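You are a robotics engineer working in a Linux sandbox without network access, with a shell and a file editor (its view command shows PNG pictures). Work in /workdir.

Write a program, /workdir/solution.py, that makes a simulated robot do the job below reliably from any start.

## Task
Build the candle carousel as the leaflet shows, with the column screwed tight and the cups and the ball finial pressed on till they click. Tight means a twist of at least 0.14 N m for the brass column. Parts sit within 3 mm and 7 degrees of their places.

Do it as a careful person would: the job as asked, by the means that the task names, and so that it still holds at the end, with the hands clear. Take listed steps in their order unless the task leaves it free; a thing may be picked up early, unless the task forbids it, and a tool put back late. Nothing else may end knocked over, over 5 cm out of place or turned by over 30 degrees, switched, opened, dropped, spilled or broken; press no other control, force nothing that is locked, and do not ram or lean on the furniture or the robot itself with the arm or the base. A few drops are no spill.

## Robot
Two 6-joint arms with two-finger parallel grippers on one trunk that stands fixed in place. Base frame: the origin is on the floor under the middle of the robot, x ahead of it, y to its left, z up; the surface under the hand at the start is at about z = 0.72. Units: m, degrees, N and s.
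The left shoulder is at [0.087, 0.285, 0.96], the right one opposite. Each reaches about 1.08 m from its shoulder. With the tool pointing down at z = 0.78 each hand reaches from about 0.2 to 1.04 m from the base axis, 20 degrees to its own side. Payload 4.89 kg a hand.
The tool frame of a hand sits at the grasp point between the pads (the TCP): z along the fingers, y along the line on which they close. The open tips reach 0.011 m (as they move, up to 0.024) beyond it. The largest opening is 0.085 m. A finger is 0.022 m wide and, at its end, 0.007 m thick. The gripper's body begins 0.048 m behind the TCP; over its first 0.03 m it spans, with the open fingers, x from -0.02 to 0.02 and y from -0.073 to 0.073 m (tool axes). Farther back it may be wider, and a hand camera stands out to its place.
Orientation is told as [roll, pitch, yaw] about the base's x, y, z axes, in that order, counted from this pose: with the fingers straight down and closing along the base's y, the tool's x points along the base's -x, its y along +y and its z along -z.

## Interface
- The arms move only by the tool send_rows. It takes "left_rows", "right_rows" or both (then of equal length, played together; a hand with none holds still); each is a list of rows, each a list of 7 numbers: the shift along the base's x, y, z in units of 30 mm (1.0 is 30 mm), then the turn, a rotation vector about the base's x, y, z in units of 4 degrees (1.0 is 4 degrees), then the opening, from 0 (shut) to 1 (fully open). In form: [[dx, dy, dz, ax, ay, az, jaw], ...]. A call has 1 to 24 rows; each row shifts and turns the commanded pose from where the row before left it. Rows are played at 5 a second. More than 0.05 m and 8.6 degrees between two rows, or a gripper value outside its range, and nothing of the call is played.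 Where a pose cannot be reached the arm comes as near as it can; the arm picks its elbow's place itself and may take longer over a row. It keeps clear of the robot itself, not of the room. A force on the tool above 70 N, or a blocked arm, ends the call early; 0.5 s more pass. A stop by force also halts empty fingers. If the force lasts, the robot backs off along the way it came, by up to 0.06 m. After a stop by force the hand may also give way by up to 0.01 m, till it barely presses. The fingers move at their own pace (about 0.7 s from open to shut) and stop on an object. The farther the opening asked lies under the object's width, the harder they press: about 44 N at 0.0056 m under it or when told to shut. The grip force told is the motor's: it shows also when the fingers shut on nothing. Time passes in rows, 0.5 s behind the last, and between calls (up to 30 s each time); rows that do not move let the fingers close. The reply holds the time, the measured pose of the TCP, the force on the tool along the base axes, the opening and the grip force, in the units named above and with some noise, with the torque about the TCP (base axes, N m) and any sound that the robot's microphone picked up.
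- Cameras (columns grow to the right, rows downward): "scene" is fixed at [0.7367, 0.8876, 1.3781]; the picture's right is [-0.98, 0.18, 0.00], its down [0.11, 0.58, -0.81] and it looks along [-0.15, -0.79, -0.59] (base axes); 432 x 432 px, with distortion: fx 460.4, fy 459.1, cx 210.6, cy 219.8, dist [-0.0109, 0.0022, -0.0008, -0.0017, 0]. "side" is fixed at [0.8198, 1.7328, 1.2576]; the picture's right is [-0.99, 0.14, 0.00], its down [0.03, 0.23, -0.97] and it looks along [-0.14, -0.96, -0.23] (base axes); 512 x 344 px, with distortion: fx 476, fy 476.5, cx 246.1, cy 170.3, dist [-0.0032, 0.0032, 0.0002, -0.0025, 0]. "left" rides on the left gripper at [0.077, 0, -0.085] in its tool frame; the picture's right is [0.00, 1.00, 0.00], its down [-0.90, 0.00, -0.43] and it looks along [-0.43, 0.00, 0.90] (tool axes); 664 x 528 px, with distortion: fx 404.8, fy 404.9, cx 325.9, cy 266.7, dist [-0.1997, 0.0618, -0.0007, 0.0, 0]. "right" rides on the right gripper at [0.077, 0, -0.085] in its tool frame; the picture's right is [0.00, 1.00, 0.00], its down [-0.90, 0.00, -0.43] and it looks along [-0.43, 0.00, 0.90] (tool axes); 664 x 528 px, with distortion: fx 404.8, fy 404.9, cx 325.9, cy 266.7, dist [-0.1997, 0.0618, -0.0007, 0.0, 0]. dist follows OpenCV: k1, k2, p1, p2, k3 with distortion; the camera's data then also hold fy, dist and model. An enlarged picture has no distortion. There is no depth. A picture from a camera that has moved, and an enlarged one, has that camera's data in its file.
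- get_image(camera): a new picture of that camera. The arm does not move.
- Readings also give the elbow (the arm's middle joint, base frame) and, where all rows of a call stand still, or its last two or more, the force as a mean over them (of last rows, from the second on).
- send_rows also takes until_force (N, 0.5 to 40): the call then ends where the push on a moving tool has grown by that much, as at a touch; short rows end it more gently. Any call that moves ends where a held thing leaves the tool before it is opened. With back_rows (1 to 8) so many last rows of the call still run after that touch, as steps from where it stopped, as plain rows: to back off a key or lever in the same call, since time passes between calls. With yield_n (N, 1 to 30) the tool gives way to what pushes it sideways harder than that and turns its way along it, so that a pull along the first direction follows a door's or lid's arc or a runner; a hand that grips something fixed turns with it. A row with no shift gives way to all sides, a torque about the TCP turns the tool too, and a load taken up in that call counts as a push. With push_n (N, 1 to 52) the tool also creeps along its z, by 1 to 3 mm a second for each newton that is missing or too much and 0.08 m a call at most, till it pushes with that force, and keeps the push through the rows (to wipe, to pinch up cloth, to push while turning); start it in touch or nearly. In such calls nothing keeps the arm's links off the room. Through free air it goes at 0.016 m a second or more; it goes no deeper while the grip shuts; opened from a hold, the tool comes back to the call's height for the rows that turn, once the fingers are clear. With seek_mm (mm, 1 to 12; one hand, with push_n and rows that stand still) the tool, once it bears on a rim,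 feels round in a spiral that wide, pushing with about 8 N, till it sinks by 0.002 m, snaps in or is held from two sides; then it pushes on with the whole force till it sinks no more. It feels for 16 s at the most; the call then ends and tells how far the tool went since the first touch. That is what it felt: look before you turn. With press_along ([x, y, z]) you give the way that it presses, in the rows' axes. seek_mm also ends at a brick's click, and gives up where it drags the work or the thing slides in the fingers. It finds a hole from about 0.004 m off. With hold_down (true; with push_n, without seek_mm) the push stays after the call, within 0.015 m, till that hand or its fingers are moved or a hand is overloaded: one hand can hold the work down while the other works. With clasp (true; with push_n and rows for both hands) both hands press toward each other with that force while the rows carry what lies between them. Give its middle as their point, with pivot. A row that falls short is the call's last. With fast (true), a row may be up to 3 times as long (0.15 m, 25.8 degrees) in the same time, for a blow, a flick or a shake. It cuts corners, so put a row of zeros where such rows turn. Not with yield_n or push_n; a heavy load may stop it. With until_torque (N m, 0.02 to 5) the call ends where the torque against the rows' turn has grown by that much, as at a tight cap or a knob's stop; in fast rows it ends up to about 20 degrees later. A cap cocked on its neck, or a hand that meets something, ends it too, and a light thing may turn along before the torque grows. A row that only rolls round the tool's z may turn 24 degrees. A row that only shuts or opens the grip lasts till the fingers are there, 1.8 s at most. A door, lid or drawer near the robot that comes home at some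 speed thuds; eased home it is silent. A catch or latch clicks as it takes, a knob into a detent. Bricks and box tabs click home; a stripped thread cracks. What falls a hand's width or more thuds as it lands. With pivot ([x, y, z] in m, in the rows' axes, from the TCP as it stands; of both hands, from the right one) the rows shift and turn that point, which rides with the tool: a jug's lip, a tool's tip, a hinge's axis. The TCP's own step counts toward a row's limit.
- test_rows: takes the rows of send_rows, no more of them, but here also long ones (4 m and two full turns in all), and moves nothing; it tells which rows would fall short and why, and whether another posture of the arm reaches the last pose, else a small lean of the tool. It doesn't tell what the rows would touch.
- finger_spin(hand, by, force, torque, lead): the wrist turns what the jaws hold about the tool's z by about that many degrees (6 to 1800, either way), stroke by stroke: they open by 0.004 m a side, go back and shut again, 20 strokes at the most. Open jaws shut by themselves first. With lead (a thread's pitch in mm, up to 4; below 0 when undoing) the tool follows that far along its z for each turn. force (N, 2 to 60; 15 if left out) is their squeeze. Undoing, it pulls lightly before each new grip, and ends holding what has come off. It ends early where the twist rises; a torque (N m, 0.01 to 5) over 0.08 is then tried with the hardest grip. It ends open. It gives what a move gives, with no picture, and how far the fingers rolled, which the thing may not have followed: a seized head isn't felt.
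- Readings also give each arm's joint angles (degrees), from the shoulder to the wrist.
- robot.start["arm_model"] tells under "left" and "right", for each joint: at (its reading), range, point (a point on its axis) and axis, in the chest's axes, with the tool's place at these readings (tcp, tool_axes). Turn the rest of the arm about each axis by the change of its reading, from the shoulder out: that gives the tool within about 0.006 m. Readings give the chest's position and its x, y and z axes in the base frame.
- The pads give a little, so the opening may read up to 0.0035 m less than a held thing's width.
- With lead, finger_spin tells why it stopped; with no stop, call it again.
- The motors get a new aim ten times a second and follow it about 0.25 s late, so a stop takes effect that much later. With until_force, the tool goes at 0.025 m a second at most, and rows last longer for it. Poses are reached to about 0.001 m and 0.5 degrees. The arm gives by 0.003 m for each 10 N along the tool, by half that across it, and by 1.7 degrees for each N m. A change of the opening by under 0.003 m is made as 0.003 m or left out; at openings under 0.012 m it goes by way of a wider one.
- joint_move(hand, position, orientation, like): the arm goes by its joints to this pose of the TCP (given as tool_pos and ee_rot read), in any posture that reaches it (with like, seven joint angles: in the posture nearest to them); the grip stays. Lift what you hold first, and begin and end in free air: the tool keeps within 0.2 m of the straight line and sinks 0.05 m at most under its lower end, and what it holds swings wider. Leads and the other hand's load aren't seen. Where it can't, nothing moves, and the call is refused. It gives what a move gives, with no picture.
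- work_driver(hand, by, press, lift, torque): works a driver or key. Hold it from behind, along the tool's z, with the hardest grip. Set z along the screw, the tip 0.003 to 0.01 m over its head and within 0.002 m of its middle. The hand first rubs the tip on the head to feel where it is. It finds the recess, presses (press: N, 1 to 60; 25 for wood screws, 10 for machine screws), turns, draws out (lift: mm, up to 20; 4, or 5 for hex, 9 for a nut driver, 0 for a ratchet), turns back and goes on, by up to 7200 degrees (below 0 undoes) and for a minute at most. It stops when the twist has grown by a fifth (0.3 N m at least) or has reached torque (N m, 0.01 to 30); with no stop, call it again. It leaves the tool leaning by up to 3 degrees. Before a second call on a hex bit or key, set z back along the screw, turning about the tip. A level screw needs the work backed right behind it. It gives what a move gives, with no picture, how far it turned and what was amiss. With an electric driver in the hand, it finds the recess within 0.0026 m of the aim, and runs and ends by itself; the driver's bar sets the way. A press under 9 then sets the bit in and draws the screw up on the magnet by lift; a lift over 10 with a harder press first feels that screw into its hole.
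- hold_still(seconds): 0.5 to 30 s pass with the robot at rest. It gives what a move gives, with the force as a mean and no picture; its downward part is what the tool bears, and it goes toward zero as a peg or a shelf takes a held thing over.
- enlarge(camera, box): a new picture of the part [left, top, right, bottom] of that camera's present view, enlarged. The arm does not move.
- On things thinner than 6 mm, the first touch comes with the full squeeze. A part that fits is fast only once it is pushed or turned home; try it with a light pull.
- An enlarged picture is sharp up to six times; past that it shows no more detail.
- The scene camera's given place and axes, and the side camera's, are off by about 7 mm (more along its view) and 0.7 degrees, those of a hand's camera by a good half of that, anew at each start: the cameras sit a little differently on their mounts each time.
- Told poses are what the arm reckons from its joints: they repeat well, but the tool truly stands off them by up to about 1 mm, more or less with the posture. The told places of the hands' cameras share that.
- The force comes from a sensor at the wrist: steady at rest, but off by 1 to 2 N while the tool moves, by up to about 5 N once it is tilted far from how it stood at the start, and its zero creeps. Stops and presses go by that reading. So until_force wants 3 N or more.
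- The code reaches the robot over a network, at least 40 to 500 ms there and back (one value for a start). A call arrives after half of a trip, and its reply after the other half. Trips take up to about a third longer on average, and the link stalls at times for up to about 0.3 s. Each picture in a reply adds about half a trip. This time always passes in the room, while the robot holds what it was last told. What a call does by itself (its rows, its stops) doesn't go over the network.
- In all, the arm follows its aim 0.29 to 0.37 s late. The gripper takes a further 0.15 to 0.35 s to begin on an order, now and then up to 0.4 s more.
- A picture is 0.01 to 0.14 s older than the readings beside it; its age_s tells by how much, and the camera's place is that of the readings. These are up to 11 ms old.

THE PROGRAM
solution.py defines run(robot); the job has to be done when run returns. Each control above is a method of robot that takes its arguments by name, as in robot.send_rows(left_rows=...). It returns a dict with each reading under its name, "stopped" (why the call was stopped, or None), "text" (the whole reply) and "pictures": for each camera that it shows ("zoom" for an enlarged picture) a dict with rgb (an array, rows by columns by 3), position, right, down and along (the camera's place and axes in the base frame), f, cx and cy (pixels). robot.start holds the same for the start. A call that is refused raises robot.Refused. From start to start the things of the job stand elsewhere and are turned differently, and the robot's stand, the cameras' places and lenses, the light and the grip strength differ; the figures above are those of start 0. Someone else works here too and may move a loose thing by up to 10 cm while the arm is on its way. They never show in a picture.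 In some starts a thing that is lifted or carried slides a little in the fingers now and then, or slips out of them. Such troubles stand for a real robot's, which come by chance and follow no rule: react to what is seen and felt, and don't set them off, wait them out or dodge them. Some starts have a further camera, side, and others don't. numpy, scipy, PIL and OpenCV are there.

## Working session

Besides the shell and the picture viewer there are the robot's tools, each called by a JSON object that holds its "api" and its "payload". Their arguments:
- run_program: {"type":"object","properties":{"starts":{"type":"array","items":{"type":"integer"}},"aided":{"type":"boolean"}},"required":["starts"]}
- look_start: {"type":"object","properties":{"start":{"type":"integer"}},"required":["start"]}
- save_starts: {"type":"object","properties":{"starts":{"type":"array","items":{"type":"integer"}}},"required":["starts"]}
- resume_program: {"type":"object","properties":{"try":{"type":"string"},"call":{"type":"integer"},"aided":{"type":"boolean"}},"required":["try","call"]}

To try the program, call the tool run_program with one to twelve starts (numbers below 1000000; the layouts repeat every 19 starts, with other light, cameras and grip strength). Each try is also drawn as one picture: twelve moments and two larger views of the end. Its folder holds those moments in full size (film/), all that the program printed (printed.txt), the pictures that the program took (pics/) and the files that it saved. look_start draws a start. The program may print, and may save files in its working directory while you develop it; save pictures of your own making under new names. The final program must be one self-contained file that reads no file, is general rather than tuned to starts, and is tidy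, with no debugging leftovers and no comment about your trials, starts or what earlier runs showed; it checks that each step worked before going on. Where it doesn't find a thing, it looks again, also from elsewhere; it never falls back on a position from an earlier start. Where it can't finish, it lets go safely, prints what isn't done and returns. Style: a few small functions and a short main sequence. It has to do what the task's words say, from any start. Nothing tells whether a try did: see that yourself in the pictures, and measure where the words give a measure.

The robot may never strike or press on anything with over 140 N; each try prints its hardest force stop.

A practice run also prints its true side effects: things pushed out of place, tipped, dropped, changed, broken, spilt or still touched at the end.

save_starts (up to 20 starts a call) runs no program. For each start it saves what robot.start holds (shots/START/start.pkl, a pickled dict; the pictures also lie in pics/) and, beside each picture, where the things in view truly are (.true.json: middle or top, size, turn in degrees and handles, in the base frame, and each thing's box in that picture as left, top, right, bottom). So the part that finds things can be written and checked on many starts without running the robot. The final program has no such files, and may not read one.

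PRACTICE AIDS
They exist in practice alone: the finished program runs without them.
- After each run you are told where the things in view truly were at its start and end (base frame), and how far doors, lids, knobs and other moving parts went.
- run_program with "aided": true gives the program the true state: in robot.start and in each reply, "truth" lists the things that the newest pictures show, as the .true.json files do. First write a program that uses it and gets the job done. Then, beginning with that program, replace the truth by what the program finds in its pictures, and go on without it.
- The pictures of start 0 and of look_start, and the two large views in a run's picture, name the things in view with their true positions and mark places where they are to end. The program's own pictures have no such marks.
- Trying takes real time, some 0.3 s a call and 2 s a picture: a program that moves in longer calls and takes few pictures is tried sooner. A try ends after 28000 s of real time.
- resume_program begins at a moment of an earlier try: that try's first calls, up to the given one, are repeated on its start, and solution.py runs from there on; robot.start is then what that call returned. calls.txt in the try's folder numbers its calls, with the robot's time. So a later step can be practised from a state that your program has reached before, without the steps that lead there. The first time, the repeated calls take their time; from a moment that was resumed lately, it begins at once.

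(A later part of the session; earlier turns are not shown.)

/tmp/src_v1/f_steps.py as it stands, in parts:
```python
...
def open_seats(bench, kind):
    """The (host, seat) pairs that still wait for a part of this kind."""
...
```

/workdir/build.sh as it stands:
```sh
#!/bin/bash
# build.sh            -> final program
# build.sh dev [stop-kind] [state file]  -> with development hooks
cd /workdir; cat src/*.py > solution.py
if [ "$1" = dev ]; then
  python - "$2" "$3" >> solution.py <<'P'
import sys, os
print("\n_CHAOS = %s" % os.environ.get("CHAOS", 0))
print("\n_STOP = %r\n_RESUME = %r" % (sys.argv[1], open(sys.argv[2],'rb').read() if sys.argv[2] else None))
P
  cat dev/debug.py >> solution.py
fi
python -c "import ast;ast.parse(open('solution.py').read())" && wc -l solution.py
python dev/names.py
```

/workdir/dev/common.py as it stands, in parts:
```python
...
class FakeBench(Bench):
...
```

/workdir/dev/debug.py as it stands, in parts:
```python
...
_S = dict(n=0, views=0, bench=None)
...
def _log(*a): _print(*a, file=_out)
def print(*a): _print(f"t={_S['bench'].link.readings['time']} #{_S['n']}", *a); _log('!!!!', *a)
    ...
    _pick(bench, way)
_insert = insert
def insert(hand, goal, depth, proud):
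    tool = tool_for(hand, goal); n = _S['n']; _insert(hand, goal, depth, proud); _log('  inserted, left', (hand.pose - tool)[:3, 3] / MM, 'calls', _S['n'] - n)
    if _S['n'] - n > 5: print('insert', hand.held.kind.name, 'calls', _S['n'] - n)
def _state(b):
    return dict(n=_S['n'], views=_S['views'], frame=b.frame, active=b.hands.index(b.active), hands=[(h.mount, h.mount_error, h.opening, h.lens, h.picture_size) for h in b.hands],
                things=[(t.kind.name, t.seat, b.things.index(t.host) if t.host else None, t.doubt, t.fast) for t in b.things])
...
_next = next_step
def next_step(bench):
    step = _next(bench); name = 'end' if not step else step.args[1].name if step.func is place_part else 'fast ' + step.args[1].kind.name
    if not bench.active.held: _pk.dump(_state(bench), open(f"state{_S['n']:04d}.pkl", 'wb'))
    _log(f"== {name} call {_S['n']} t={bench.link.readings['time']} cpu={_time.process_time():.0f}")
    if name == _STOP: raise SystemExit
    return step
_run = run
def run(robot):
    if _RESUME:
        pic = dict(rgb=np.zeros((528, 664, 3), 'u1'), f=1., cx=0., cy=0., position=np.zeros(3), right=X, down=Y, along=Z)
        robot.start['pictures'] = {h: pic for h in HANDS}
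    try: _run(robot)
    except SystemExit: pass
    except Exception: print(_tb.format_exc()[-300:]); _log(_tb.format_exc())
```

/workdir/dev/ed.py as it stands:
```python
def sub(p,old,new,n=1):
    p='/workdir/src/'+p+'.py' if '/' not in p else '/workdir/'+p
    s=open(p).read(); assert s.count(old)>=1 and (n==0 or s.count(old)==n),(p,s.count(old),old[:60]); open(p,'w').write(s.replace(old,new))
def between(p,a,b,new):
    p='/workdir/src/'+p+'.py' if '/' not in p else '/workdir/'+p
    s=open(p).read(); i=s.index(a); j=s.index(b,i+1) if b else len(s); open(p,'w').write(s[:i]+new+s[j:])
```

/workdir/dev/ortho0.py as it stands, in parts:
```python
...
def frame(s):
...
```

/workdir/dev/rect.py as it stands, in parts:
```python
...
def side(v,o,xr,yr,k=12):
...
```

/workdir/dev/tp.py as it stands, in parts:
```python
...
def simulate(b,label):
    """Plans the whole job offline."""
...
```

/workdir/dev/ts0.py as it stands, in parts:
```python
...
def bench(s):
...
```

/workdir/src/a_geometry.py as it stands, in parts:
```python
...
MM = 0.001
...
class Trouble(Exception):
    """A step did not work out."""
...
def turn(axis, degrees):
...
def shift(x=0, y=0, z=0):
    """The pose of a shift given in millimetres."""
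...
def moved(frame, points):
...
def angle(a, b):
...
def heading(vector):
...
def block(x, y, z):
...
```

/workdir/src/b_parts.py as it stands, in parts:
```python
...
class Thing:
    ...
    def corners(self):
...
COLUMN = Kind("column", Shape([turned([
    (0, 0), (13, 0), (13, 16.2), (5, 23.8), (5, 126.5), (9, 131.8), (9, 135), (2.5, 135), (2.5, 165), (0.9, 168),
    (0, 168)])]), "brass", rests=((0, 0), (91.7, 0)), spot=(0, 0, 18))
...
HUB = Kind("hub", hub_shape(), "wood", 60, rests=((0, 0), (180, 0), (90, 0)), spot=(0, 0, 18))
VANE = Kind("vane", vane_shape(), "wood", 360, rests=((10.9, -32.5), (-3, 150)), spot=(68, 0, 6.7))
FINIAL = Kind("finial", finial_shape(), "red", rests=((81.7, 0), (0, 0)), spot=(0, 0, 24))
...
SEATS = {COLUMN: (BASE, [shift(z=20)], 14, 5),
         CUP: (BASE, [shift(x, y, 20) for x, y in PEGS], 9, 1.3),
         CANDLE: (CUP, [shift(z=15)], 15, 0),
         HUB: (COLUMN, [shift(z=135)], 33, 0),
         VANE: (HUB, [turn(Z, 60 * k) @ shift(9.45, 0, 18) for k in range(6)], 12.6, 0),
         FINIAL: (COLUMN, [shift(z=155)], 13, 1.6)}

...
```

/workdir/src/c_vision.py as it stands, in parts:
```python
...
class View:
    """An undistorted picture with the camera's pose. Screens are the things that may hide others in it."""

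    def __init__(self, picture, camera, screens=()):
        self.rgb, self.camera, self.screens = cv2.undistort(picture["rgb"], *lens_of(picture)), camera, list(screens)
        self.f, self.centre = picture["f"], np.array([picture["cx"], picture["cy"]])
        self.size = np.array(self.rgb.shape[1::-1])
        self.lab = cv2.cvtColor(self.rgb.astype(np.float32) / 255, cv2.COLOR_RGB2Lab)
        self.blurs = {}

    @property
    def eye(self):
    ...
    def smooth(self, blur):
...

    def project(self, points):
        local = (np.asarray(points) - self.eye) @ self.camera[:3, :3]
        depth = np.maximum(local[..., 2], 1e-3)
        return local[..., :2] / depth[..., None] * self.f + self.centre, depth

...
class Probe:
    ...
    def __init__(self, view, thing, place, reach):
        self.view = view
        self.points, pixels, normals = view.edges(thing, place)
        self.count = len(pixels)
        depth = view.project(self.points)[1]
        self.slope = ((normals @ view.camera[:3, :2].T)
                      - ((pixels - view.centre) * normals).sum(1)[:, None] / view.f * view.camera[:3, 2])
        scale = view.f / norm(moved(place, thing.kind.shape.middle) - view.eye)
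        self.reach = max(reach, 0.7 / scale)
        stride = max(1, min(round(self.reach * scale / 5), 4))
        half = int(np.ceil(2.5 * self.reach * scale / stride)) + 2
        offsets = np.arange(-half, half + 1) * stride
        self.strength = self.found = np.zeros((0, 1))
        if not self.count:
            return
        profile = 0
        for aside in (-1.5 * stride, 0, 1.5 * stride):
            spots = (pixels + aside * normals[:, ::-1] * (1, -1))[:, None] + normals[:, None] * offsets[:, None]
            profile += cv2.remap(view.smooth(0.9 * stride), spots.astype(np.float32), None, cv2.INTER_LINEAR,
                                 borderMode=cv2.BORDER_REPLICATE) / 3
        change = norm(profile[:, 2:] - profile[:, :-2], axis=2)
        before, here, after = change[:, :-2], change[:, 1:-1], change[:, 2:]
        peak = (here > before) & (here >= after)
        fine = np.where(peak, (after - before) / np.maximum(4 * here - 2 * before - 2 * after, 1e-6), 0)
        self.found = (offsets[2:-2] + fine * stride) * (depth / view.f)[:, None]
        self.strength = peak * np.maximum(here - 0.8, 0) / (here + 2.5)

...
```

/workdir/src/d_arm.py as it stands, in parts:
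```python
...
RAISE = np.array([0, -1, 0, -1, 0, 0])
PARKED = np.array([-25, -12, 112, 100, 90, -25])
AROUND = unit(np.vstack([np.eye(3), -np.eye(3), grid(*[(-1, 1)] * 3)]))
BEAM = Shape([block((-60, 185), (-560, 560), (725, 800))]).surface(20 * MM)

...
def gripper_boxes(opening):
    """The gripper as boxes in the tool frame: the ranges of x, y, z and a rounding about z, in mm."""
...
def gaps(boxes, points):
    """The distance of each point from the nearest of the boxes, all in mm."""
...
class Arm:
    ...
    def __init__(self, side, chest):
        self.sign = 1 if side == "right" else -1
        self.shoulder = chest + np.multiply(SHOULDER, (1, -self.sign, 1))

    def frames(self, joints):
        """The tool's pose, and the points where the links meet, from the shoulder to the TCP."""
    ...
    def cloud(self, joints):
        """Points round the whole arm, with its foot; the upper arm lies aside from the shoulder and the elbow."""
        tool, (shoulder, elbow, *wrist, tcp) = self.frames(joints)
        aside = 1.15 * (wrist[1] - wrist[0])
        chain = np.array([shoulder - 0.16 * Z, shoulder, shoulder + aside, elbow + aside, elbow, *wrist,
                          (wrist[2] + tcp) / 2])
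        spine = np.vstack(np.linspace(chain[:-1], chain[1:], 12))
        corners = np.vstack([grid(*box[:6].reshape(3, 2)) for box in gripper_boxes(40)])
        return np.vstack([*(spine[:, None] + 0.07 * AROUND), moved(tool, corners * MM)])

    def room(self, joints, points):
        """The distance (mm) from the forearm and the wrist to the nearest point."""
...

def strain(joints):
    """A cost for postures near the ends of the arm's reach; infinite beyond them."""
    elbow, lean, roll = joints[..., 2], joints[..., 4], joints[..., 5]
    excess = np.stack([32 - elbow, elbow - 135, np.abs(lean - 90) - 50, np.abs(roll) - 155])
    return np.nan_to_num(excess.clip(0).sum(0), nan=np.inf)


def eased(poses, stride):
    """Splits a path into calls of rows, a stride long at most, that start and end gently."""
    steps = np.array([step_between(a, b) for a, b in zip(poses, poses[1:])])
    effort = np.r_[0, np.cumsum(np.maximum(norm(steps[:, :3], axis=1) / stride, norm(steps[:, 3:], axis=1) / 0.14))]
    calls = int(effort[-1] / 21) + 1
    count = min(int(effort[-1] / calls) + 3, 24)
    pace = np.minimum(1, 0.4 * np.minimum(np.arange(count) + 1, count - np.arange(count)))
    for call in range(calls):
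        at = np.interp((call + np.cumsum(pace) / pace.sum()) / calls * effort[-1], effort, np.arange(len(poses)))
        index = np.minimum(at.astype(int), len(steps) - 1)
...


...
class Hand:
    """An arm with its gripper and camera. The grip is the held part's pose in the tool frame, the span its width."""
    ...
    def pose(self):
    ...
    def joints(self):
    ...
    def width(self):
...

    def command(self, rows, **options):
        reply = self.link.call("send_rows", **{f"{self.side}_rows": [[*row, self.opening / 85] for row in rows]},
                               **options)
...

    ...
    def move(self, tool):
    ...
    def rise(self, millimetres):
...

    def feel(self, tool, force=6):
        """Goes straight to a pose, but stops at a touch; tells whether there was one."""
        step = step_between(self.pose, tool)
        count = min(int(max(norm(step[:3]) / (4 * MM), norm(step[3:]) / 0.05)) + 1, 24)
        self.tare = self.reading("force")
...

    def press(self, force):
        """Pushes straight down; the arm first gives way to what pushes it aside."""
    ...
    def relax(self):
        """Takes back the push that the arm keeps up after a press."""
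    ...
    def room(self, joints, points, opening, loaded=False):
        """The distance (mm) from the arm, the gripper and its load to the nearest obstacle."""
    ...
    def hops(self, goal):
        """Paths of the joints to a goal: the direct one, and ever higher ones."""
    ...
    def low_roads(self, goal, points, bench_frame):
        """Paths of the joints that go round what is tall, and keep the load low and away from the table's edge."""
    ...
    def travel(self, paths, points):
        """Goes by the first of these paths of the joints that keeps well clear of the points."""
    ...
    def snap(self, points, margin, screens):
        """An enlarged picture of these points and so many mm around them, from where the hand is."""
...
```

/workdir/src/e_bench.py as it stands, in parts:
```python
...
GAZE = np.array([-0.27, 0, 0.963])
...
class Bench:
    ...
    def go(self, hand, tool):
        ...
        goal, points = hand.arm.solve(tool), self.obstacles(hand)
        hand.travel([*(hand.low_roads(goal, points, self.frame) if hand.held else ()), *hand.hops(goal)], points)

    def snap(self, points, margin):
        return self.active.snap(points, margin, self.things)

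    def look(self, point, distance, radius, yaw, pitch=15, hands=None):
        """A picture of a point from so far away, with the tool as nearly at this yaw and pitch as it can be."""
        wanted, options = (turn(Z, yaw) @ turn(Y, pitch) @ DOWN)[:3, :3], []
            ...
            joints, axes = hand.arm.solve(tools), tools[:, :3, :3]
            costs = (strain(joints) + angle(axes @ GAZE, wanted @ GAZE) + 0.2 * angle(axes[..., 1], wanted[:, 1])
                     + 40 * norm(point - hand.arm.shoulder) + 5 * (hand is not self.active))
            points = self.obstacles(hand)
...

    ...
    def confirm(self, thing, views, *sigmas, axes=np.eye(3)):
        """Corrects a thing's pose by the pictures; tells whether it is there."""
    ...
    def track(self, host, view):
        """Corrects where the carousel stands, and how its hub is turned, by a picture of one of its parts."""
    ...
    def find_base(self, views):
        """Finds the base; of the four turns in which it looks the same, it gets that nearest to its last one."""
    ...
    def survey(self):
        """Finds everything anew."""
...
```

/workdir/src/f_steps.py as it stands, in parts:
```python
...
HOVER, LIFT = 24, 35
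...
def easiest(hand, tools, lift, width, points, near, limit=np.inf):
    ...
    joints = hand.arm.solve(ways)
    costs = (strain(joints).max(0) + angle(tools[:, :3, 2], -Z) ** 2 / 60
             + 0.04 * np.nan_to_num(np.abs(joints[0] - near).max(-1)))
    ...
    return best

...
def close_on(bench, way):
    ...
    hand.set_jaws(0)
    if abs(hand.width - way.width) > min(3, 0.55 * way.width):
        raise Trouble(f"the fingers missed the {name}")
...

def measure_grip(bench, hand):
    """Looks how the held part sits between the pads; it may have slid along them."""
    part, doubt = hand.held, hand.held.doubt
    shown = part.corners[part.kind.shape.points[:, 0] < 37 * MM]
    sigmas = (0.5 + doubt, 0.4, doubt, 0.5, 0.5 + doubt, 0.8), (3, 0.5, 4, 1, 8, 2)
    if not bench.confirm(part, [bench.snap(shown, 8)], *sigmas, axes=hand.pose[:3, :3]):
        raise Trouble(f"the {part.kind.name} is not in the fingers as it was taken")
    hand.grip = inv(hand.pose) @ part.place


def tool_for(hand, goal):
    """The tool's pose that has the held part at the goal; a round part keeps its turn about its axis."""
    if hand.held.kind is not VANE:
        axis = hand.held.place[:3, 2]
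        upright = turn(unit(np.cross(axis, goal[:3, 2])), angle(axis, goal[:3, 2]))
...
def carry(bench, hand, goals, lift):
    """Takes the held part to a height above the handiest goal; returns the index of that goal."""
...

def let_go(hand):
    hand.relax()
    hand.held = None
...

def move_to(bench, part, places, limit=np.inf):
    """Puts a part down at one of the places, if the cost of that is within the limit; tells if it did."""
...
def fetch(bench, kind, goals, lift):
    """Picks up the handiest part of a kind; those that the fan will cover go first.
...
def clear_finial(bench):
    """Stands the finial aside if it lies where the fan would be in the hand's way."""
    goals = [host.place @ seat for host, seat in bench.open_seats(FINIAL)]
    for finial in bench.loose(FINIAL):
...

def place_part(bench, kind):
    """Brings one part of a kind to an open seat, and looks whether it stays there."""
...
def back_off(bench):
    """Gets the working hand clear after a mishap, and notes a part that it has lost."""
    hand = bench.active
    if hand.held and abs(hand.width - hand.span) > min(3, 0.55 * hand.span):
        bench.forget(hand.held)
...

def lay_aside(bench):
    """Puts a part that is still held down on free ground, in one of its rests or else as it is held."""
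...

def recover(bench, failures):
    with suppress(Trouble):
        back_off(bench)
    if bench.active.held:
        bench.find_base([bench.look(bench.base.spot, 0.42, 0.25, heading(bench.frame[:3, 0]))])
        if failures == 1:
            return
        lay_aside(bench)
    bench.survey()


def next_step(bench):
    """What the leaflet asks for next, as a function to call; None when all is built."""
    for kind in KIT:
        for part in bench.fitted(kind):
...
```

View /workdir/v/a.png

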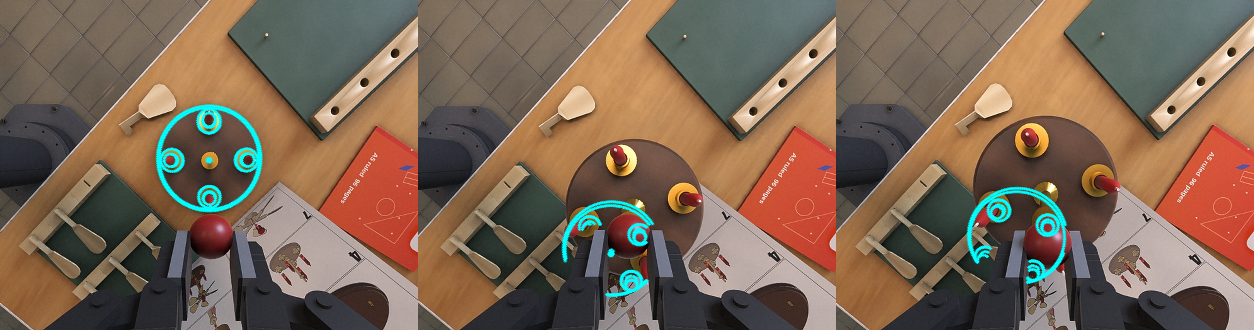

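```bash
cd /workdir; PYTHONPATH=dev python - <<'P'
from ed import *
# retakes
sub('c_vision','''    """An undistorted picture with the camera's pose. Screens are the things that may hide others in it."""
''','''    """An undistorted picture with the camera's pose. Screens are the things that may hide others in it.
    Retakes show the same held part before other backgrounds; only edges that most of them have count."""
''')
sub('c_vision','        self.blurs = {}\n','        self.blurs, self.retakes = {}, []\n')
sub('c_vision','''    def project(self, points):''','''    def changes(self, bands, blur):
        """How much the colour changes along bands of pixels; a band is the mean of lines that lie side by side."""
        profile = np.mean([cv2.remap(self.smooth(blur), lines.astype(np.float32), None, cv2.INTER_LINEAR,
                                     borderMode=cv2.BORDER_REPLICATE) for lines in bands], axis=0)
        return norm(profile[:, 2:] - profile[:, :-2], axis=2)

    def project(self, points):''')
between('c_vision','        profile = 0\n','        before, here, after','''        bands = [(pixels + aside * normals[:, ::-1] * (1, -1))[:, None] + normals[:, None] * offsets[:, None]
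                 for aside in (-1.5 * stride, 0, 1.5 * stride)]
        changes = [shot.changes(bands, 0.9 * stride) for shot in (view, *view.retakes)]
        change = np.median(changes, axis=0) if view.retakes else changes[0]
''')
# robot
sub('d_arm','block((-60, 185), (-560, 560), (725, 800))','block((-60, 193), (-560, 560), (725, 808))')
sub('d_arm','spine[:, None] + 0.07 * AROUND','spine[:, None] + 0.085 * AROUND')
between('d_arm','\ndef strain(joints):','def eased(','''    def strain(self, joints):
        """A cost for postures near the ends of the arm's reach, or near one that it has failed to get to."""
        elbow, lean, roll = joints[..., 2], joints[..., 4], joints[..., 5]
        excess = np.stack([32 - elbow, elbow - 135, np.abs(lean - 90) - 50, np.abs(roll) - 155])
        likeness = sum(np.exp(-(np.abs(joints - failed)[..., :5].max(-1) / 20) ** 2) for failed in self.failed)
        return np.nan_to_num(excess.clip(0).sum(0) + 40 * likeness, nan=np.inf)


''')
sub('d_arm','        self.sign = 1 if side == "right" else -1\n','        self.sign, self.failed = 1 if side == "right" else -1, []\n')
sub('e_bench','costs = (strain(joints) + angle(axes @ GAZE, wanted @ GAZE) + 0.2 * angle(axes[..., 1], wanted[:, 1])\n                     + 40','costs = (angle(axes @ GAZE, wanted @ GAZE) + 0.2 * angle(axes[..., 1], wanted[:, 1])\n                     + hand.arm.strain(joints) + 40')
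sub('f_steps','(strain(joints).max(0)','(hand.arm.strain(joints).max(0)')
sub('d_arm','''    def command(self, rows''','''    def grips(self, width):
        """Tells whether the fingers stand as they would on a part of this width."""
        return abs(self.width - width) < min(3, 0.55 * width)

    def command(self, rows''')
sub('d_arm','def feel(self, tool, force=6):\n        """Goes straight to a pose, but','def feel(self, tool, force=6, stride=4):\n        """Goes straight to a pose, so many mm a row, but')
sub('d_arm','norm(step[:3]) / (4 * MM), norm(step[3:]) / 0.05','norm(step[:3]) / (stride * MM), norm(step[3:]) / 0.05')
sub('e_bench','''        hand.travel([*(hand.low_roads(goal, points, self.frame) if hand.held else ()), *hand.hops(goal)], points)
''','''        try:
            hand.travel([*(hand.low_roads(goal, points, self.frame) if hand.held else ()), *hand.hops(goal)], points)
        except Trouble:
            if not hand.held or hand.grips(hand.span):
                hand.arm.failed.append(goal)
            raise
''')
sub('f_steps','if abs(hand.width - way.width) > min(3, 0.55 * way.width):','if not hand.grips(way.width):')
sub('f_steps','if hand.held and abs(hand.width - hand.span) > min(3, 0.55 * hand.span):','if hand.held and not hand.grips(hand.span):')
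# finial on the hub
sub('b_parts','FINIAL: (COLUMN, [shift(z=155)], 13, 1.6)','FINIAL: (HUB, [shift(z=20)], 13, 1.6)')
sub('f_steps','goals = [host.place @ seat for host, seat in bench.open_seats(FINIAL)]','goals = [host.place @ seat @ SEATS[FINIAL][1][0] for host, seat in bench.open_seats(HUB)]')
between('f_steps','def measure_grip(','def tool_for(','''def measure_grip(bench, hand):
    """Looks how the held part sits between the pads; it may have slid along them."""
    part, doubt, here, views = hand.held, hand.held.doubt, hand.pose, []
    for back in (26, 13, 0):
        hand.move(here @ shift(z=-back))
        views.append(bench.snap(part.corners[part.kind.shape.points[:, 0] < 37 * MM], 8))
    views[-1].retakes = views[:-1]
    sigmas = (0.5 + doubt, 0.4, doubt, 0.5, 0.5 + doubt / 2, 0.8), (3, 0.5, 5, 1, 4, 2)
    if not bench.confirm(part, views[-1:], *sigmas, axes=hand.pose[:3, :3]):
        raise Trouble(f"the {part.kind.name} is not in the fingers as it was taken")
    hand.grip = inv(hand.pose) @ part.place


''')
between('f_steps','def insert(','def place_part(','''def lower(hand, tool, depth, enough):
    """Lowers the hand toward a pose that has the held part so deep in a seat, and presses a little for as long as
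    it sinks and more than enough is left. Returns the mm that are left."""
    def height():
        return (hand.pose - tool)[2, 3] / MM

    for level, stride in ((depth + 7, 4), (depth + 2.5, 2), (-7, 2)):
        if hand.feel(shift(z=level) @ tool, stride=stride):
            break
    before = np.inf
    while enough < height() < before - 1.5:
        before = height()
        hand.press(10)
    hand.relax()
    return height()


def insert(bench, hand, host, seat):
    """Puts the held part into a seat. Where it meets the rim, it takes aim anew and tries a little aside.
    How high a vane sits in the fingers hardly shows in a picture, but such a touch tells."""
    part, snaps = hand.held, bench.link.snaps
    depth, proud = SEATS[part.kind][2:]
    enough = proud + min(3.5, (depth - proud) / 2)
    for across, along in ((0, 0), (0, 0), (0, 1), (0, -1), (1.2, 0), (-1.2, 0), (0, 2), (0, -2)):
        measure_grip(bench, hand)
        bench.track(host, bench.snap(host.corners, 8))
        aside = pose(moved(turn(Z, heading(hand.pose[:3, 1])), (across, along, 0)) * MM)
        height = lower(hand, aside @ tool_for(hand, host.place @ seat), depth, enough)
        if -5.5 < height < enough or bench.link.snaps > snaps:
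            return
        if part.kind is VANE and abs(height - depth) < 7:
            hand.grip, part.doubt = inv(hand.pose) @ shift(z=depth - height) @ part.place, 0.3
        hand.rise(depth + HOVER - height)
    raise Trouble(f"the {part.kind.name} does not go into its seat")


''')
between('f_steps','    if not bench.active.held:\n        if kind is HUB','    let_go(hand)\n    spin','''    if not bench.active.held:
        if kind is HUB:
            clear_finial(bench)
        fetch(bench, kind, goals, depth + HOVER)
    hand, part, snaps = bench.active, bench.active.held, bench.link.snaps
    if not part or part.kind is not kind:
        lay_aside(bench)
        return
    host, seat = seats[carry(bench, hand, goals, depth + HOVER)]
    insert(bench, hand, host, seat)
''')
between('f_steps','def recover(','def next_step(','''def recover(bench, failures):
    """Gets ready to go on after so many mishaps in a row. A part that is still held gets a second chance."""
    with suppress(Trouble):
        back_off(bench)
    with suppress(Trouble):
        if bench.active.held:
            bench.find_base([bench.look(bench.base.spot, 0.42, 0.25, heading(bench.frame[:3, 0]))])
            if failures == 1:
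                return
    lay_aside(bench)
    bench.survey()


''')
s=open('src/f_steps.py').read(); i=s.index('def lay_aside('); j=s.index('def recover('); f=s[i:j]; s=s[:i]+s[j:]; k=s.index('def move_to('); open('src/f_steps.py','w').write(s[:k]+f+s[k:])
between('dev/debug.py','_insert = insert','def _state(','''_lower = lower
def lower(hand, tool, depth, enough):
    n = _S['n']; h = _lower(hand, tool, depth, enough); _log('  inserted, left' if h < enough else '  rim, left', (hand.pose - tool)[:3, 3] / MM, 'calls', _S['n'] - n)
    if not -5.5 < h < enough: print('rim', hand.held.kind.name, '%.1f' % (h - depth))
    return h
''')
P
./build.sh dev follow runs/025_start50/state0279.pkl; OMP_NUM_THREADS=1 python dev/tp.py 025_start66 025_start53 & OMP_NUM_THREADS=1 python dev/tp.py 025_start51 025_start56; wait
```

```text
1852 solution.py
025_start51 col:l7; cup:l13; cup:l13; cup:l12; cup:l15; can:l13; can:l16; can:l21; can:l23; hub:l19; van:l36; van:l38; van:l42; van:l45; van:l49; van/34:r117 t9h20l30; fin/81:l117 t42h40l0
025_start66 col:l6; cup:l12; cup:l12; cup:l12; cup:l13; can:l8; can:l8; can:l10; can:l11; hub:l15; van:l37; van:l39; van:l43; van:l45; van/34:l61 t25h0l10; van/40:r115 t21h10l30; fin/81:l116 t42h40l0
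025_start53 col:l6; cup:l12; cup:l12; cup:l12; cup:l14; can:l8; can:l8; can:l10; can:l10; hub:l15; van:l37; van/37:l117 t16h30l0 BLADE >; van:l39; van:l43; van/34:l57 t32h10l0; van/34:l78 t24h10l20; van/36:l89 t15h0l30; TROUBLE the left arm has no free way
025_start56 col:l7; cup:l11; cup:l12; cup:l16; cup:l17; can:l12; can:l13; can:l21; can:l24; hub:l49; van:l37; van:l38; van:l43; van:l45; van:l43; van/34:l96 t23h20l10; fin/76:l53 t4h80l0 >; fin/81:l104 t52h30l0
```

```bash
cd /workdir; cat > dev/t.py <<'P'
__name__='x'
exec(open('/workdir/dev/tp.py').read())
_t=Hand.travel
def tr(h,paths,points):
    paths=list(paths)
    try: _t(h,paths,points)
    except Trouble:
        print('held',bool(h.held),h.joints.round(),paths[-1][-1].round())
        for p in paths[-7:]: print(len(p),np.array([h.arm.room(j,points) for j in p])[::3].astype(int).clip(-99,30),np.array([h.room(j,points,h.opening,h.held) for j in p]).min().round())
        raise
Hand.travel=tr
simulate(FakeBench('025_start53'),'')
P
OMP_NUM_THREADS=1 python dev/t.py | sed 's/  */ /g' | cut -c1-150
```

```text
held False [ 38. 43. 52. 87. 96. -37.] [ 61. 63. 41. 97. 103. -81.]
30 [30 30 30 30 30 30 20 1 4 20] -0.0
34 [30 30 30 30 30 30 30 18 16 8 8 30] 1.0
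34 [ 30 30 30 30 30 30 30 12 2 -18 10 30] -19.0
34 [ 30 30 30 30 30 30 30 1 -16 -28 17 30] -28.0
34 [ 30 30 30 30 30 30 30 3 -15 -5 13 30] -25.0
34 [ 30 30 30 30 30 30 30 30 30 15 -14 30] -26.0
34 [ 30 30 30 30 30 30 30 30 30 30 -31 30] -32.0
 col:l6; cup:l12; cup:l12; cup:l12; cup:l14; can:l8; can:l8; can:l10; can:l10; hub:l15; van:l37; van/37:l117 t16h30l0 BLADE >; van:l39; van:l43; van/3
```

```bash
cd /workdir; PYTHONPATH=dev python - <<'P'
from ed import *
sub('d_arm','[-25, -12, 112, 100, 90, -25]','[-25, -20, 88, 68, 90, -25]')
P
./build.sh dev follow runs/025_start50/state0279.pkl; (OMP_NUM_THREADS=1 python dev/tp.py 025_start{66,53,49} & OMP_NUM_THREADS=1 python dev/tp.py 025_start{51,67,50}; wait) | sed 's/col:.*can:[lr][0-9]*;//'
```

```text
1852 solution.py
025_start51  hub:l19; van:l36; van:l38; van:l42; van:l45; van:l46; van/34:r117 t9h20l30; fin/81:l117 t42h40l0
025_start66  hub:l15; van:l37; van:l39; van:l43; van:l45; van/34:l61 t25h0l10; van/40:r116 t21h10l30; fin/81:l116 t42h40l0
025_start67  hub:l18; van:l36; van:l39; van:l43; van:l46; van/34:l63 t25h0l10; van/37:l84 t15h10l20; TROUBLE the left arm has no free way
025_start53  hub:l15; van:l37; van/37:l117 t16h30l0 BLADE >; van:l39; van:l43; van/34:l57 t32h10l0; van/34:l78 t24h10l20; TROUBLE the left arm has no free way
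025_start50  fin/81:l121 t44h40l0 >; hub:l18; van:l38; van/34:l55 t25h0l10; van:l43; van:l45; van:l43; van:l51; fin:l17
025_start49  hub:l18; van/32:l58 t27h10l10; van/37:l71 t25h10l10; van:l42; van:l41; van/34:l60 t32h10l0; van/34:r90 t25h0l10; fin/81:l127 t32h50l0 >; fin:l18
```

View /workdir/start0/pics/000_side.png

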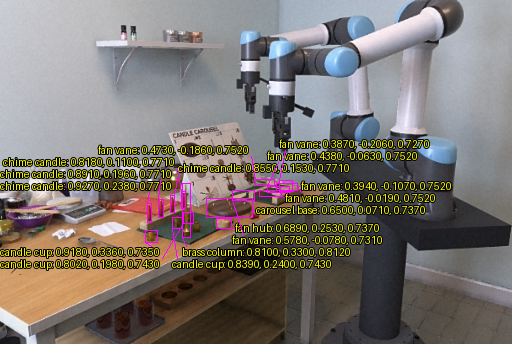

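```bash
cd /workdir; cat > dev/t.py <<'P'
__name__='x'
exec(open('/workdir/dev/tp.py').read())
_t=Hand.travel
def tr(h,paths,points):
    paths=list(paths)
    try: _t(h,paths,points)
    except Trouble:
        print('held',bool(h.held),h.joints.round(),paths[-1][-1].round())
        for p in paths[-7::2]:
            r=np.array([h.arm.room(j,points) for j in p]); links=h.arm.frames(p[r.argmin()])[1][1:5]; d=cKDTree(np.vstack(np.linspace(links[:-1],links[1:],12))).query(points)[0]
            print(r[:12].astype(int).clip(-99,30),points[d.argmin()],links[2])
        raise
Hand.travel=tr
simulate(FakeBench(sys.argv[1]),'')
P
(OMP_NUM_THREADS=1 python dev/t.py 025_start53 & OMP_NUM_THREADS=1 python dev/t.py 025_start67; wait)| sed 's/  */ /g' | grep -v col: | cut -c1-150
```

```text
held False [33. 41. 57. 98. 90. 77.] [ 58. 63. 37. 85. 93. -79.]
[30 30 30 30 30 30 30 30 30 30 30 30] [ 0.567 -0.048 0.912] [ 0.547 -0.053 1.225]
[30 30 30 30 30 30 30 30 30 30 30 30] [ 0.394 -0.4 1.248] [ 0.327 -0.257 1.256]
[30 30 30 30 30 30 30 30 30 30 30 30] [ 0.386 -0.381 1.283] [ 0.312 -0.242 1.302]
[30 30 30 30 30 30 30 30 30 30 30 30] [ 0.386 -0.381 1.283] [ 0.317 -0.25 1.283]
held True [ 60. 48. 84. 149. 72. 103.] [ 37. 42. 57. 92. 96. -37.]
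[26 30 30 30 30 30 30 30 30 30 30 30] [ 0.198 -0.275 0.996] [ 0.243 -0.175 0.982]
[26 26 30 30 30 30 30 30 30 30 30 30] [ 0.174 -0.231 1.009] [ 0.243 -0.174 1.009]
[26 27 30 30 30 30 30 30 30 30 30 30] [ 0.198 -0.275 0.996] [ 0.243 -0.175 0.982]
[26 30 30 30 30 30 30 30 30 30 30 30] [ 0.198 -0.275 0.996] [ 0.243 -0.175 0.982]
```

```bash
cd /workdir; cat > dev/t.py <<'P'
__name__='x'
exec(open('/workdir/dev/tp.py').read())
_t=Hand.travel
def tr(h,paths,points):
    paths=list(paths)
    try: _t(h,paths,points)
    except Trouble:
        print('held',bool(h.held),len(paths))
        for p in paths[-7::2]:
            r=np.array([h.room(j,points,h.width if h.held else h.opening,h.held) for j in p]); k=r.argmin(); t=h.arm.frames(p[k])[0]
            print(k,r[[0,-1]].round(),r[max(k-3,0):k+4].round(),'arm',round(h.arm.room(p[k],points)),'tool',t[:3,3],points[gaps(gripper_boxes(14),moved(inv(t),points)/MM).argmin()])
        raise
Hand.travel=tr
simulate(FakeBench(sys.argv[1]),'')
P
(OMP_NUM_THREADS=1 python dev/t.py 025_start53 & OMP_NUM_THREADS=1 python dev/t.py 025_start67; wait)| sed 's/  */ /g' | grep -v col: | cut -c1-150
```

```text
held False 7
10 [30. 30.] [13. 7. 0. 0. 0. 0. 0.] arm 38 tool [ 0.56 -0.197 0.93 ] [ 0.57 -0.186 0.906]
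26 [30. 30.] [24. 18. 12. 0. 0. 1. 9.] arm 4 tool [ 0.363 -0.274 1.007] [ 0.386 -0.381 1.283]
28 [30. 30.] [16. 10. 2. -0. 0. 0. 30.] arm 0 tool [ 0.34 -0.265 1.043] [ 0.383 -0.367 1.319]
30 [30. 30.] [30. 30. 9. -3. 0. 30. 30.] arm -3 tool [ 0.345 -0.272 1.024] [ 0.383 -0.377 1.311]
held True 7
3 [13. 11.] [13. 15. 1. 0. 5. 11. 17.] arm 38 tool [ 0.302 -0.342 0.801] [ 0.192 -0.318 0.96 ]
4 [13. 11.] [ 9. 6. 6. 0. 3. 9. 21.] arm 38 tool [ 0.253 -0.341 0.895] [ 0.21 -0.28 0.96]
3 [13. 11.] [13. 9. 9. 0. 1. 9. 18.] arm 38 tool [ 0.252 -0.34 0.903] [ 0.21 -0.28 0.96]
2 [13. 11.] [13. 6. 0. 6. 16. 17.] arm 38 tool [ 0.252 -0.34 0.903] [ 0.21 -0.28 0.96]
```

```bash
cd /workdir; PYTHONPATH=dev python - <<'P'
from ed import *
sub('d_arm','[-25, -20, 88, 68, 90, -25]','[5, -14, 52, 38, 90, 0]')
P
./build.sh dev follow runs/025_start50/state0279.pkl; (OMP_NUM_THREADS=1 python dev/tp.py 025_start{66,53,49,54} 018_start{2,3,23} & OMP_NUM_THREADS=1 python dev/tp.py 025_start{51,67,56} 018_start{24,25,27}; wait) | sed 's/col:.*hub:[lr][0-9]*;//; s/ van:[lr][0-9]*;//g'
```

```text
1852 solution.py
025_start51  van/34:r118 t9h20l30; fin/81:l118 t42h40l0
025_start66  van/34:l61 t25h0l10; van/40:r117 t21h10l30; fin/81:l117 t42h40l0
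025_start67  van/34:l59 t32h10l0; van/37:l84 t15h10l20; fin/81:l124 t22h60l0
025_start53  van/37:l117 t16h30l0 BLADE >; van/34:l57 t32h10l0; van/34:l78 t24h10l20; van/36:l89 t15h0l30; fin/81:l110 t42h40l0
025_start56  van/34:l76 t32h10l0; fin/76:l53 t4h80l0 >; fin/81:l104 t52h30l0
025_start49  van/32:l58 t27h10l10; van/37:l71 t25h10l10; van/34:l60 t32h10l0; van/34:r89 t25h0l10; fin/81:l127 t32h50l0 >; fin:l18
018_start24 col:l7; cup:l12; cup:l16; cup:l22; cup/64:l52 t35h30l0; can:l16; can:l21; can:l23; can:l36; hub/9:l21 t9h0l0; van/34:l61 t25h0l10; van/33:r99 t6h0l30; fin/81:l130 t44h40l0 >; fin:l18
025_start54  van/34:r59 t32h10l0; fin/81:l117 t42h40l0
018_start25 col:l7; cup:l12; cup:l12; cup:l13; cup:l14; can:l9; can:l11; can:l13; can:l20; fin/81:l103 t42h40l0 >; hub/10:l15 t5h10l0; fin:l28
018_start2 col:l7; cup:l12; cup:l12; cup:l13; cup:l15; can:l7; can:l7; can:l10; can:l10; fin/81:l244 t15h80l0 >; hub:l20 [10s]; van/30:l55 t21h0l10; van/37:l84 t21h0l20; fin:l18
018_start27  van/34:l57 t32h10l0; van/34:r87 t17h0l20; fin:r23
018_start3 col:l7; cup:l12; cup:l12; cup:l12; cup:l19; can:l12; can:l15; can:l22; can:l25; fin/93:l73 t4h90l0 >; hub/9:l16 t0h10l0 [15s]; van/51:l117 t32h30l30; van/34:l77 t22h10l10; van/37:r92 t15h10l20; fin/81:r129 t34h50l0
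018_start23  van/31:l51 t22h0l10; van/34:l65 t32h10l0; van/38:l66 t25h10l10; van/31:l96 t6h10l30 >; van/34:r80 t25h0l10; fin:l28
```

{"api": "resume_program", "payload": {"try": "025_start50", "call": 279}}

```text
start 50: the program ran to its end; ended at 1016 s after 218 calls; force stops 0; side effects: none; picture: runs/028_start50/film.png
truly, at the start (base frame, m): carousel base middle [0.677, 0.012, 0.737], turned 136.0 degrees; chime candle middle [0.981, 0.205, 0.771], turned -135.0 degrees; chime candle middle [0.942, 0.166, 0.771], turned -135.0 degrees; chime candle middle [0.902, 0.126, 0.771], turned -135.0 degrees; chime candle middle [0.863, 0.086, 0.771], turned -135.0 degrees; fan hub middle [0.922, 0.382, 0.729], turned 5.0 degrees; fan vane middle [0.579, 0.086, 0.727], turned 36.0 degrees; fan vane middle [0.473, -0.098, 0.752], turned -45.0 degrees; fan vane middle [0.429, -0.142, 0.752], turned -45.0 degrees; fan vane middle [0.596, -0.133, 0.752], turned -45.0 degrees; fan vane middle [0.552, -0.177, 0.752], turned -45.0 degrees; fan vane middle [0.508, -0.221, 0.752], turned -45.0 degrees; brass column middle [0.872, 0.306, 0.812], turned -135.0 degrees; candle cup middle [0.979, 0.288, 0.736], turned 87.0 degrees; candle cup middle [0.914, 0.198, 0.743], turned -159.0 degrees; candle cup middle [0.836, 0.22, 0.743], turned -128.0 degrees
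truly, at the end (base frame, m): carousel base middle [0.676, 0.013, 0.737], turned 136.0 degrees; chime candle middle [0.676, 0.069, 0.794], turned -165.0 degrees; chime candle middle [0.733, 0.014, 0.794], turned -29.0 degrees; chime candle middle [0.677, -0.044, 0.794], turned -105.0 degrees; chime candle middle [0.62, 0.012, 0.794], turned -116.0 degrees; fan hub middle [0.677, 0.012, 0.884], turned -44.0 degrees; fan vane middle [0.69, 0.068, 0.895], turned 76.0 degrees; fan vane middle [0.732, 0.028, 0.895], turned 16.0 degrees; fan vane middle [0.622, -0.004, 0.895], turned -164.0 degrees; fan vane middle [0.718, -0.027, 0.895], turned -44.0 degrees; fan vane middle [0.635, 0.052, 0.895], turned 136.0 degrees; fan vane middle [0.663, -0.043, 0.895], turned -104.0 degrees; brass column middle [0.676, 0.013, 0.824], turned -170.0 degrees; candle cup middle [0.62, 0.012, 0.755], turned 14.0 degrees; candle cup middle [0.677, -0.044, 0.755], turned 114.0 degrees; candle cup middle [0.676, 0.069, 0.755], turned -126.0 degrees
t=683.4 #339 Trouble: the vane is no longer where it was.
t=1015.8 #497 The carousel is built.
```

```bash
cd /workdir; grep -B2 -m1 "Trouble" runs/028_start50/log.txt | sed 's/  */ /g' | cut -c1-120;  grep -m2 "examine" runs/028_start50/log.txt; grep "inserted" runs/028_start50/log.txt | sed 's/  */ /g; s/inserted, left//' | tr '\n' ' '; cat > solution.py <<'P'
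def run(robot):
    print(robot.start['text'][:420], robot.start['text'][-200:])
P
```

```text
 pick vane cost 55 left at [593.58 100.96 726.3 ] part tilt 34 doubt 0.3 tool tilt 25 hold tilt 0 lean 10 cpu=11
 v79 vane a=0.01 d=[-0.36 -0.29 -0. ] r=[-0. 0.01 0.27] at=[540.58 57.73 733.65] 0.7s
!!!! Trouble: the vane is no longer where it was.
  examine vane [680. 144. 726.] 0.025
  [-0.12 -0.22 0.65] calls 3   [ 0.01 -0.1 0.06] calls 3   [0.42 0.1 0.99] calls 3   [-0.04 -0.36 1.33] calls 3   [-0.02 -0.08 -0.45] calls 3   [-0.29 -0.13 1.22] calls 3   [ 0.35 -0.56 0.52] calls 3   [-0.35 -0.13 1.85] calls 3 
```

{"api": "resume_program", "payload": {"try": "025_start50", "call": 287}}

```text
start 50: the program ran to its end; ended at 595 s after 0 calls; force stops 0; side effects: spin finial is still touched; picture: runs/029_start50/film.png
truly, at the start (base frame, m): carousel base middle [0.677, 0.012, 0.737], turned 136.0 degrees; chime candle middle [0.981, 0.205, 0.771], turned -135.0 degrees; chime candle middle [0.942, 0.166, 0.771], turned -135.0 degrees; chime candle middle [0.902, 0.126, 0.771], turned -135.0 degrees; chime candle middle [0.863, 0.086, 0.771], turned -135.0 degrees; fan hub middle [0.922, 0.382, 0.729], turned 5.0 degrees; fan vane middle [0.579, 0.086, 0.727], turned 36.0 degrees; fan vane middle [0.473, -0.098, 0.752], turned -45.0 degrees; fan vane middle [0.429, -0.142, 0.752], turned -45.0 degrees; fan vane middle [0.596, -0.133, 0.752], turned -45.0 degrees; fan vane middle [0.552, -0.177, 0.752], turned -45.0 degrees; fan vane middle [0.508, -0.221, 0.752], turned -45.0 degrees; brass column middle [0.872, 0.306, 0.812], turned -135.0 degrees; candle cup middle [0.979, 0.288, 0.736], turned 87.0 degrees; candle cup middle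 [0.914, 0.198, 0.743], turned -159.0 degrees; candle cup middle [0.836, 0.22, 0.743], turned -128.0 degrees
truly, at the end (base frame, m): carousel base middle [0.676, 0.013, 0.737], turned 136.0 degrees; chime candle middle [0.675, 0.069, 0.794], turned -165.0 degrees; chime candle middle [0.733, 0.014, 0.794], turned -29.0 degrees; chime candle middle [0.677, -0.044, 0.794], turned -105.0 degrees; chime candle middle [0.62, 0.012, 0.794], turned -116.0 degrees; fan hub middle [0.922, 0.382, 0.729], turned 5.0 degrees; fan vane middle [0.579, 0.086, 0.727], turned 36.0 degrees; fan vane middle [0.473, -0.098, 0.752], turned -45.0 degrees; fan vane middle [0.429, -0.142, 0.752], turned -45.0 degrees; fan vane middle [0.596, -0.133, 0.752], turned -45.0 degrees; fan vane middle [0.552, -0.177, 0.752], turned -45.0 degrees; fan vane middle [0.508, -0.221, 0.752], turned -45.0 degrees; brass column middle [0.676, 0.013, 0.824], turned -170.0 degrees; candle cup middle [0.62, 0.012, 0.755], turned 14.0 degrees; candle cup middle [0.677, -0.044, 0.755], turned 114.0 degrees; candle cup middle [0.676, 0.069, 0.755], turned -126.0 degrees
time: 594.9
left_tool_pos: [0.3792, -0.187, 0.8082]
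left_ee_rot: [0.7, 39.6, -147.8]
left_force: [-0.2, -4.3, -0.5]
left_ft_torque: [0.5, -0.02, 0.34]
left_width: 0.0208
left_gripper_force: 43.2
left_joint angles: [63.9, 45.4, 0.0, 85.4, 126.7, 129.4, -82.7]
left_elbow: [0.1869, 0.145, 1.2579]
left hand out of reach, approached as far as the arm can: row 16 (row 16: the arm would meet the other arm; short by 0.012 m  t_elbow: [-0.0172, -0.3762, 1.376]
left joints allow a turn about the tool's z of: [90.0, -250.0]
chest position: [-0.0001, 0.0, 0.9599]
chest axes: [[1.0, 0.0, 0.0], [0.0, 1.0, 0.0], [0.0, 0.0, 1.0]]
```

```bash
cd /workdir; ./build.sh dev none; mkdir -p bak; cat src/*.py > bak/v6.py; rm -rf runs/00[0-9]_* runs/01[0-3]_* runs/020_*
```

```text
1852 solution.py
```

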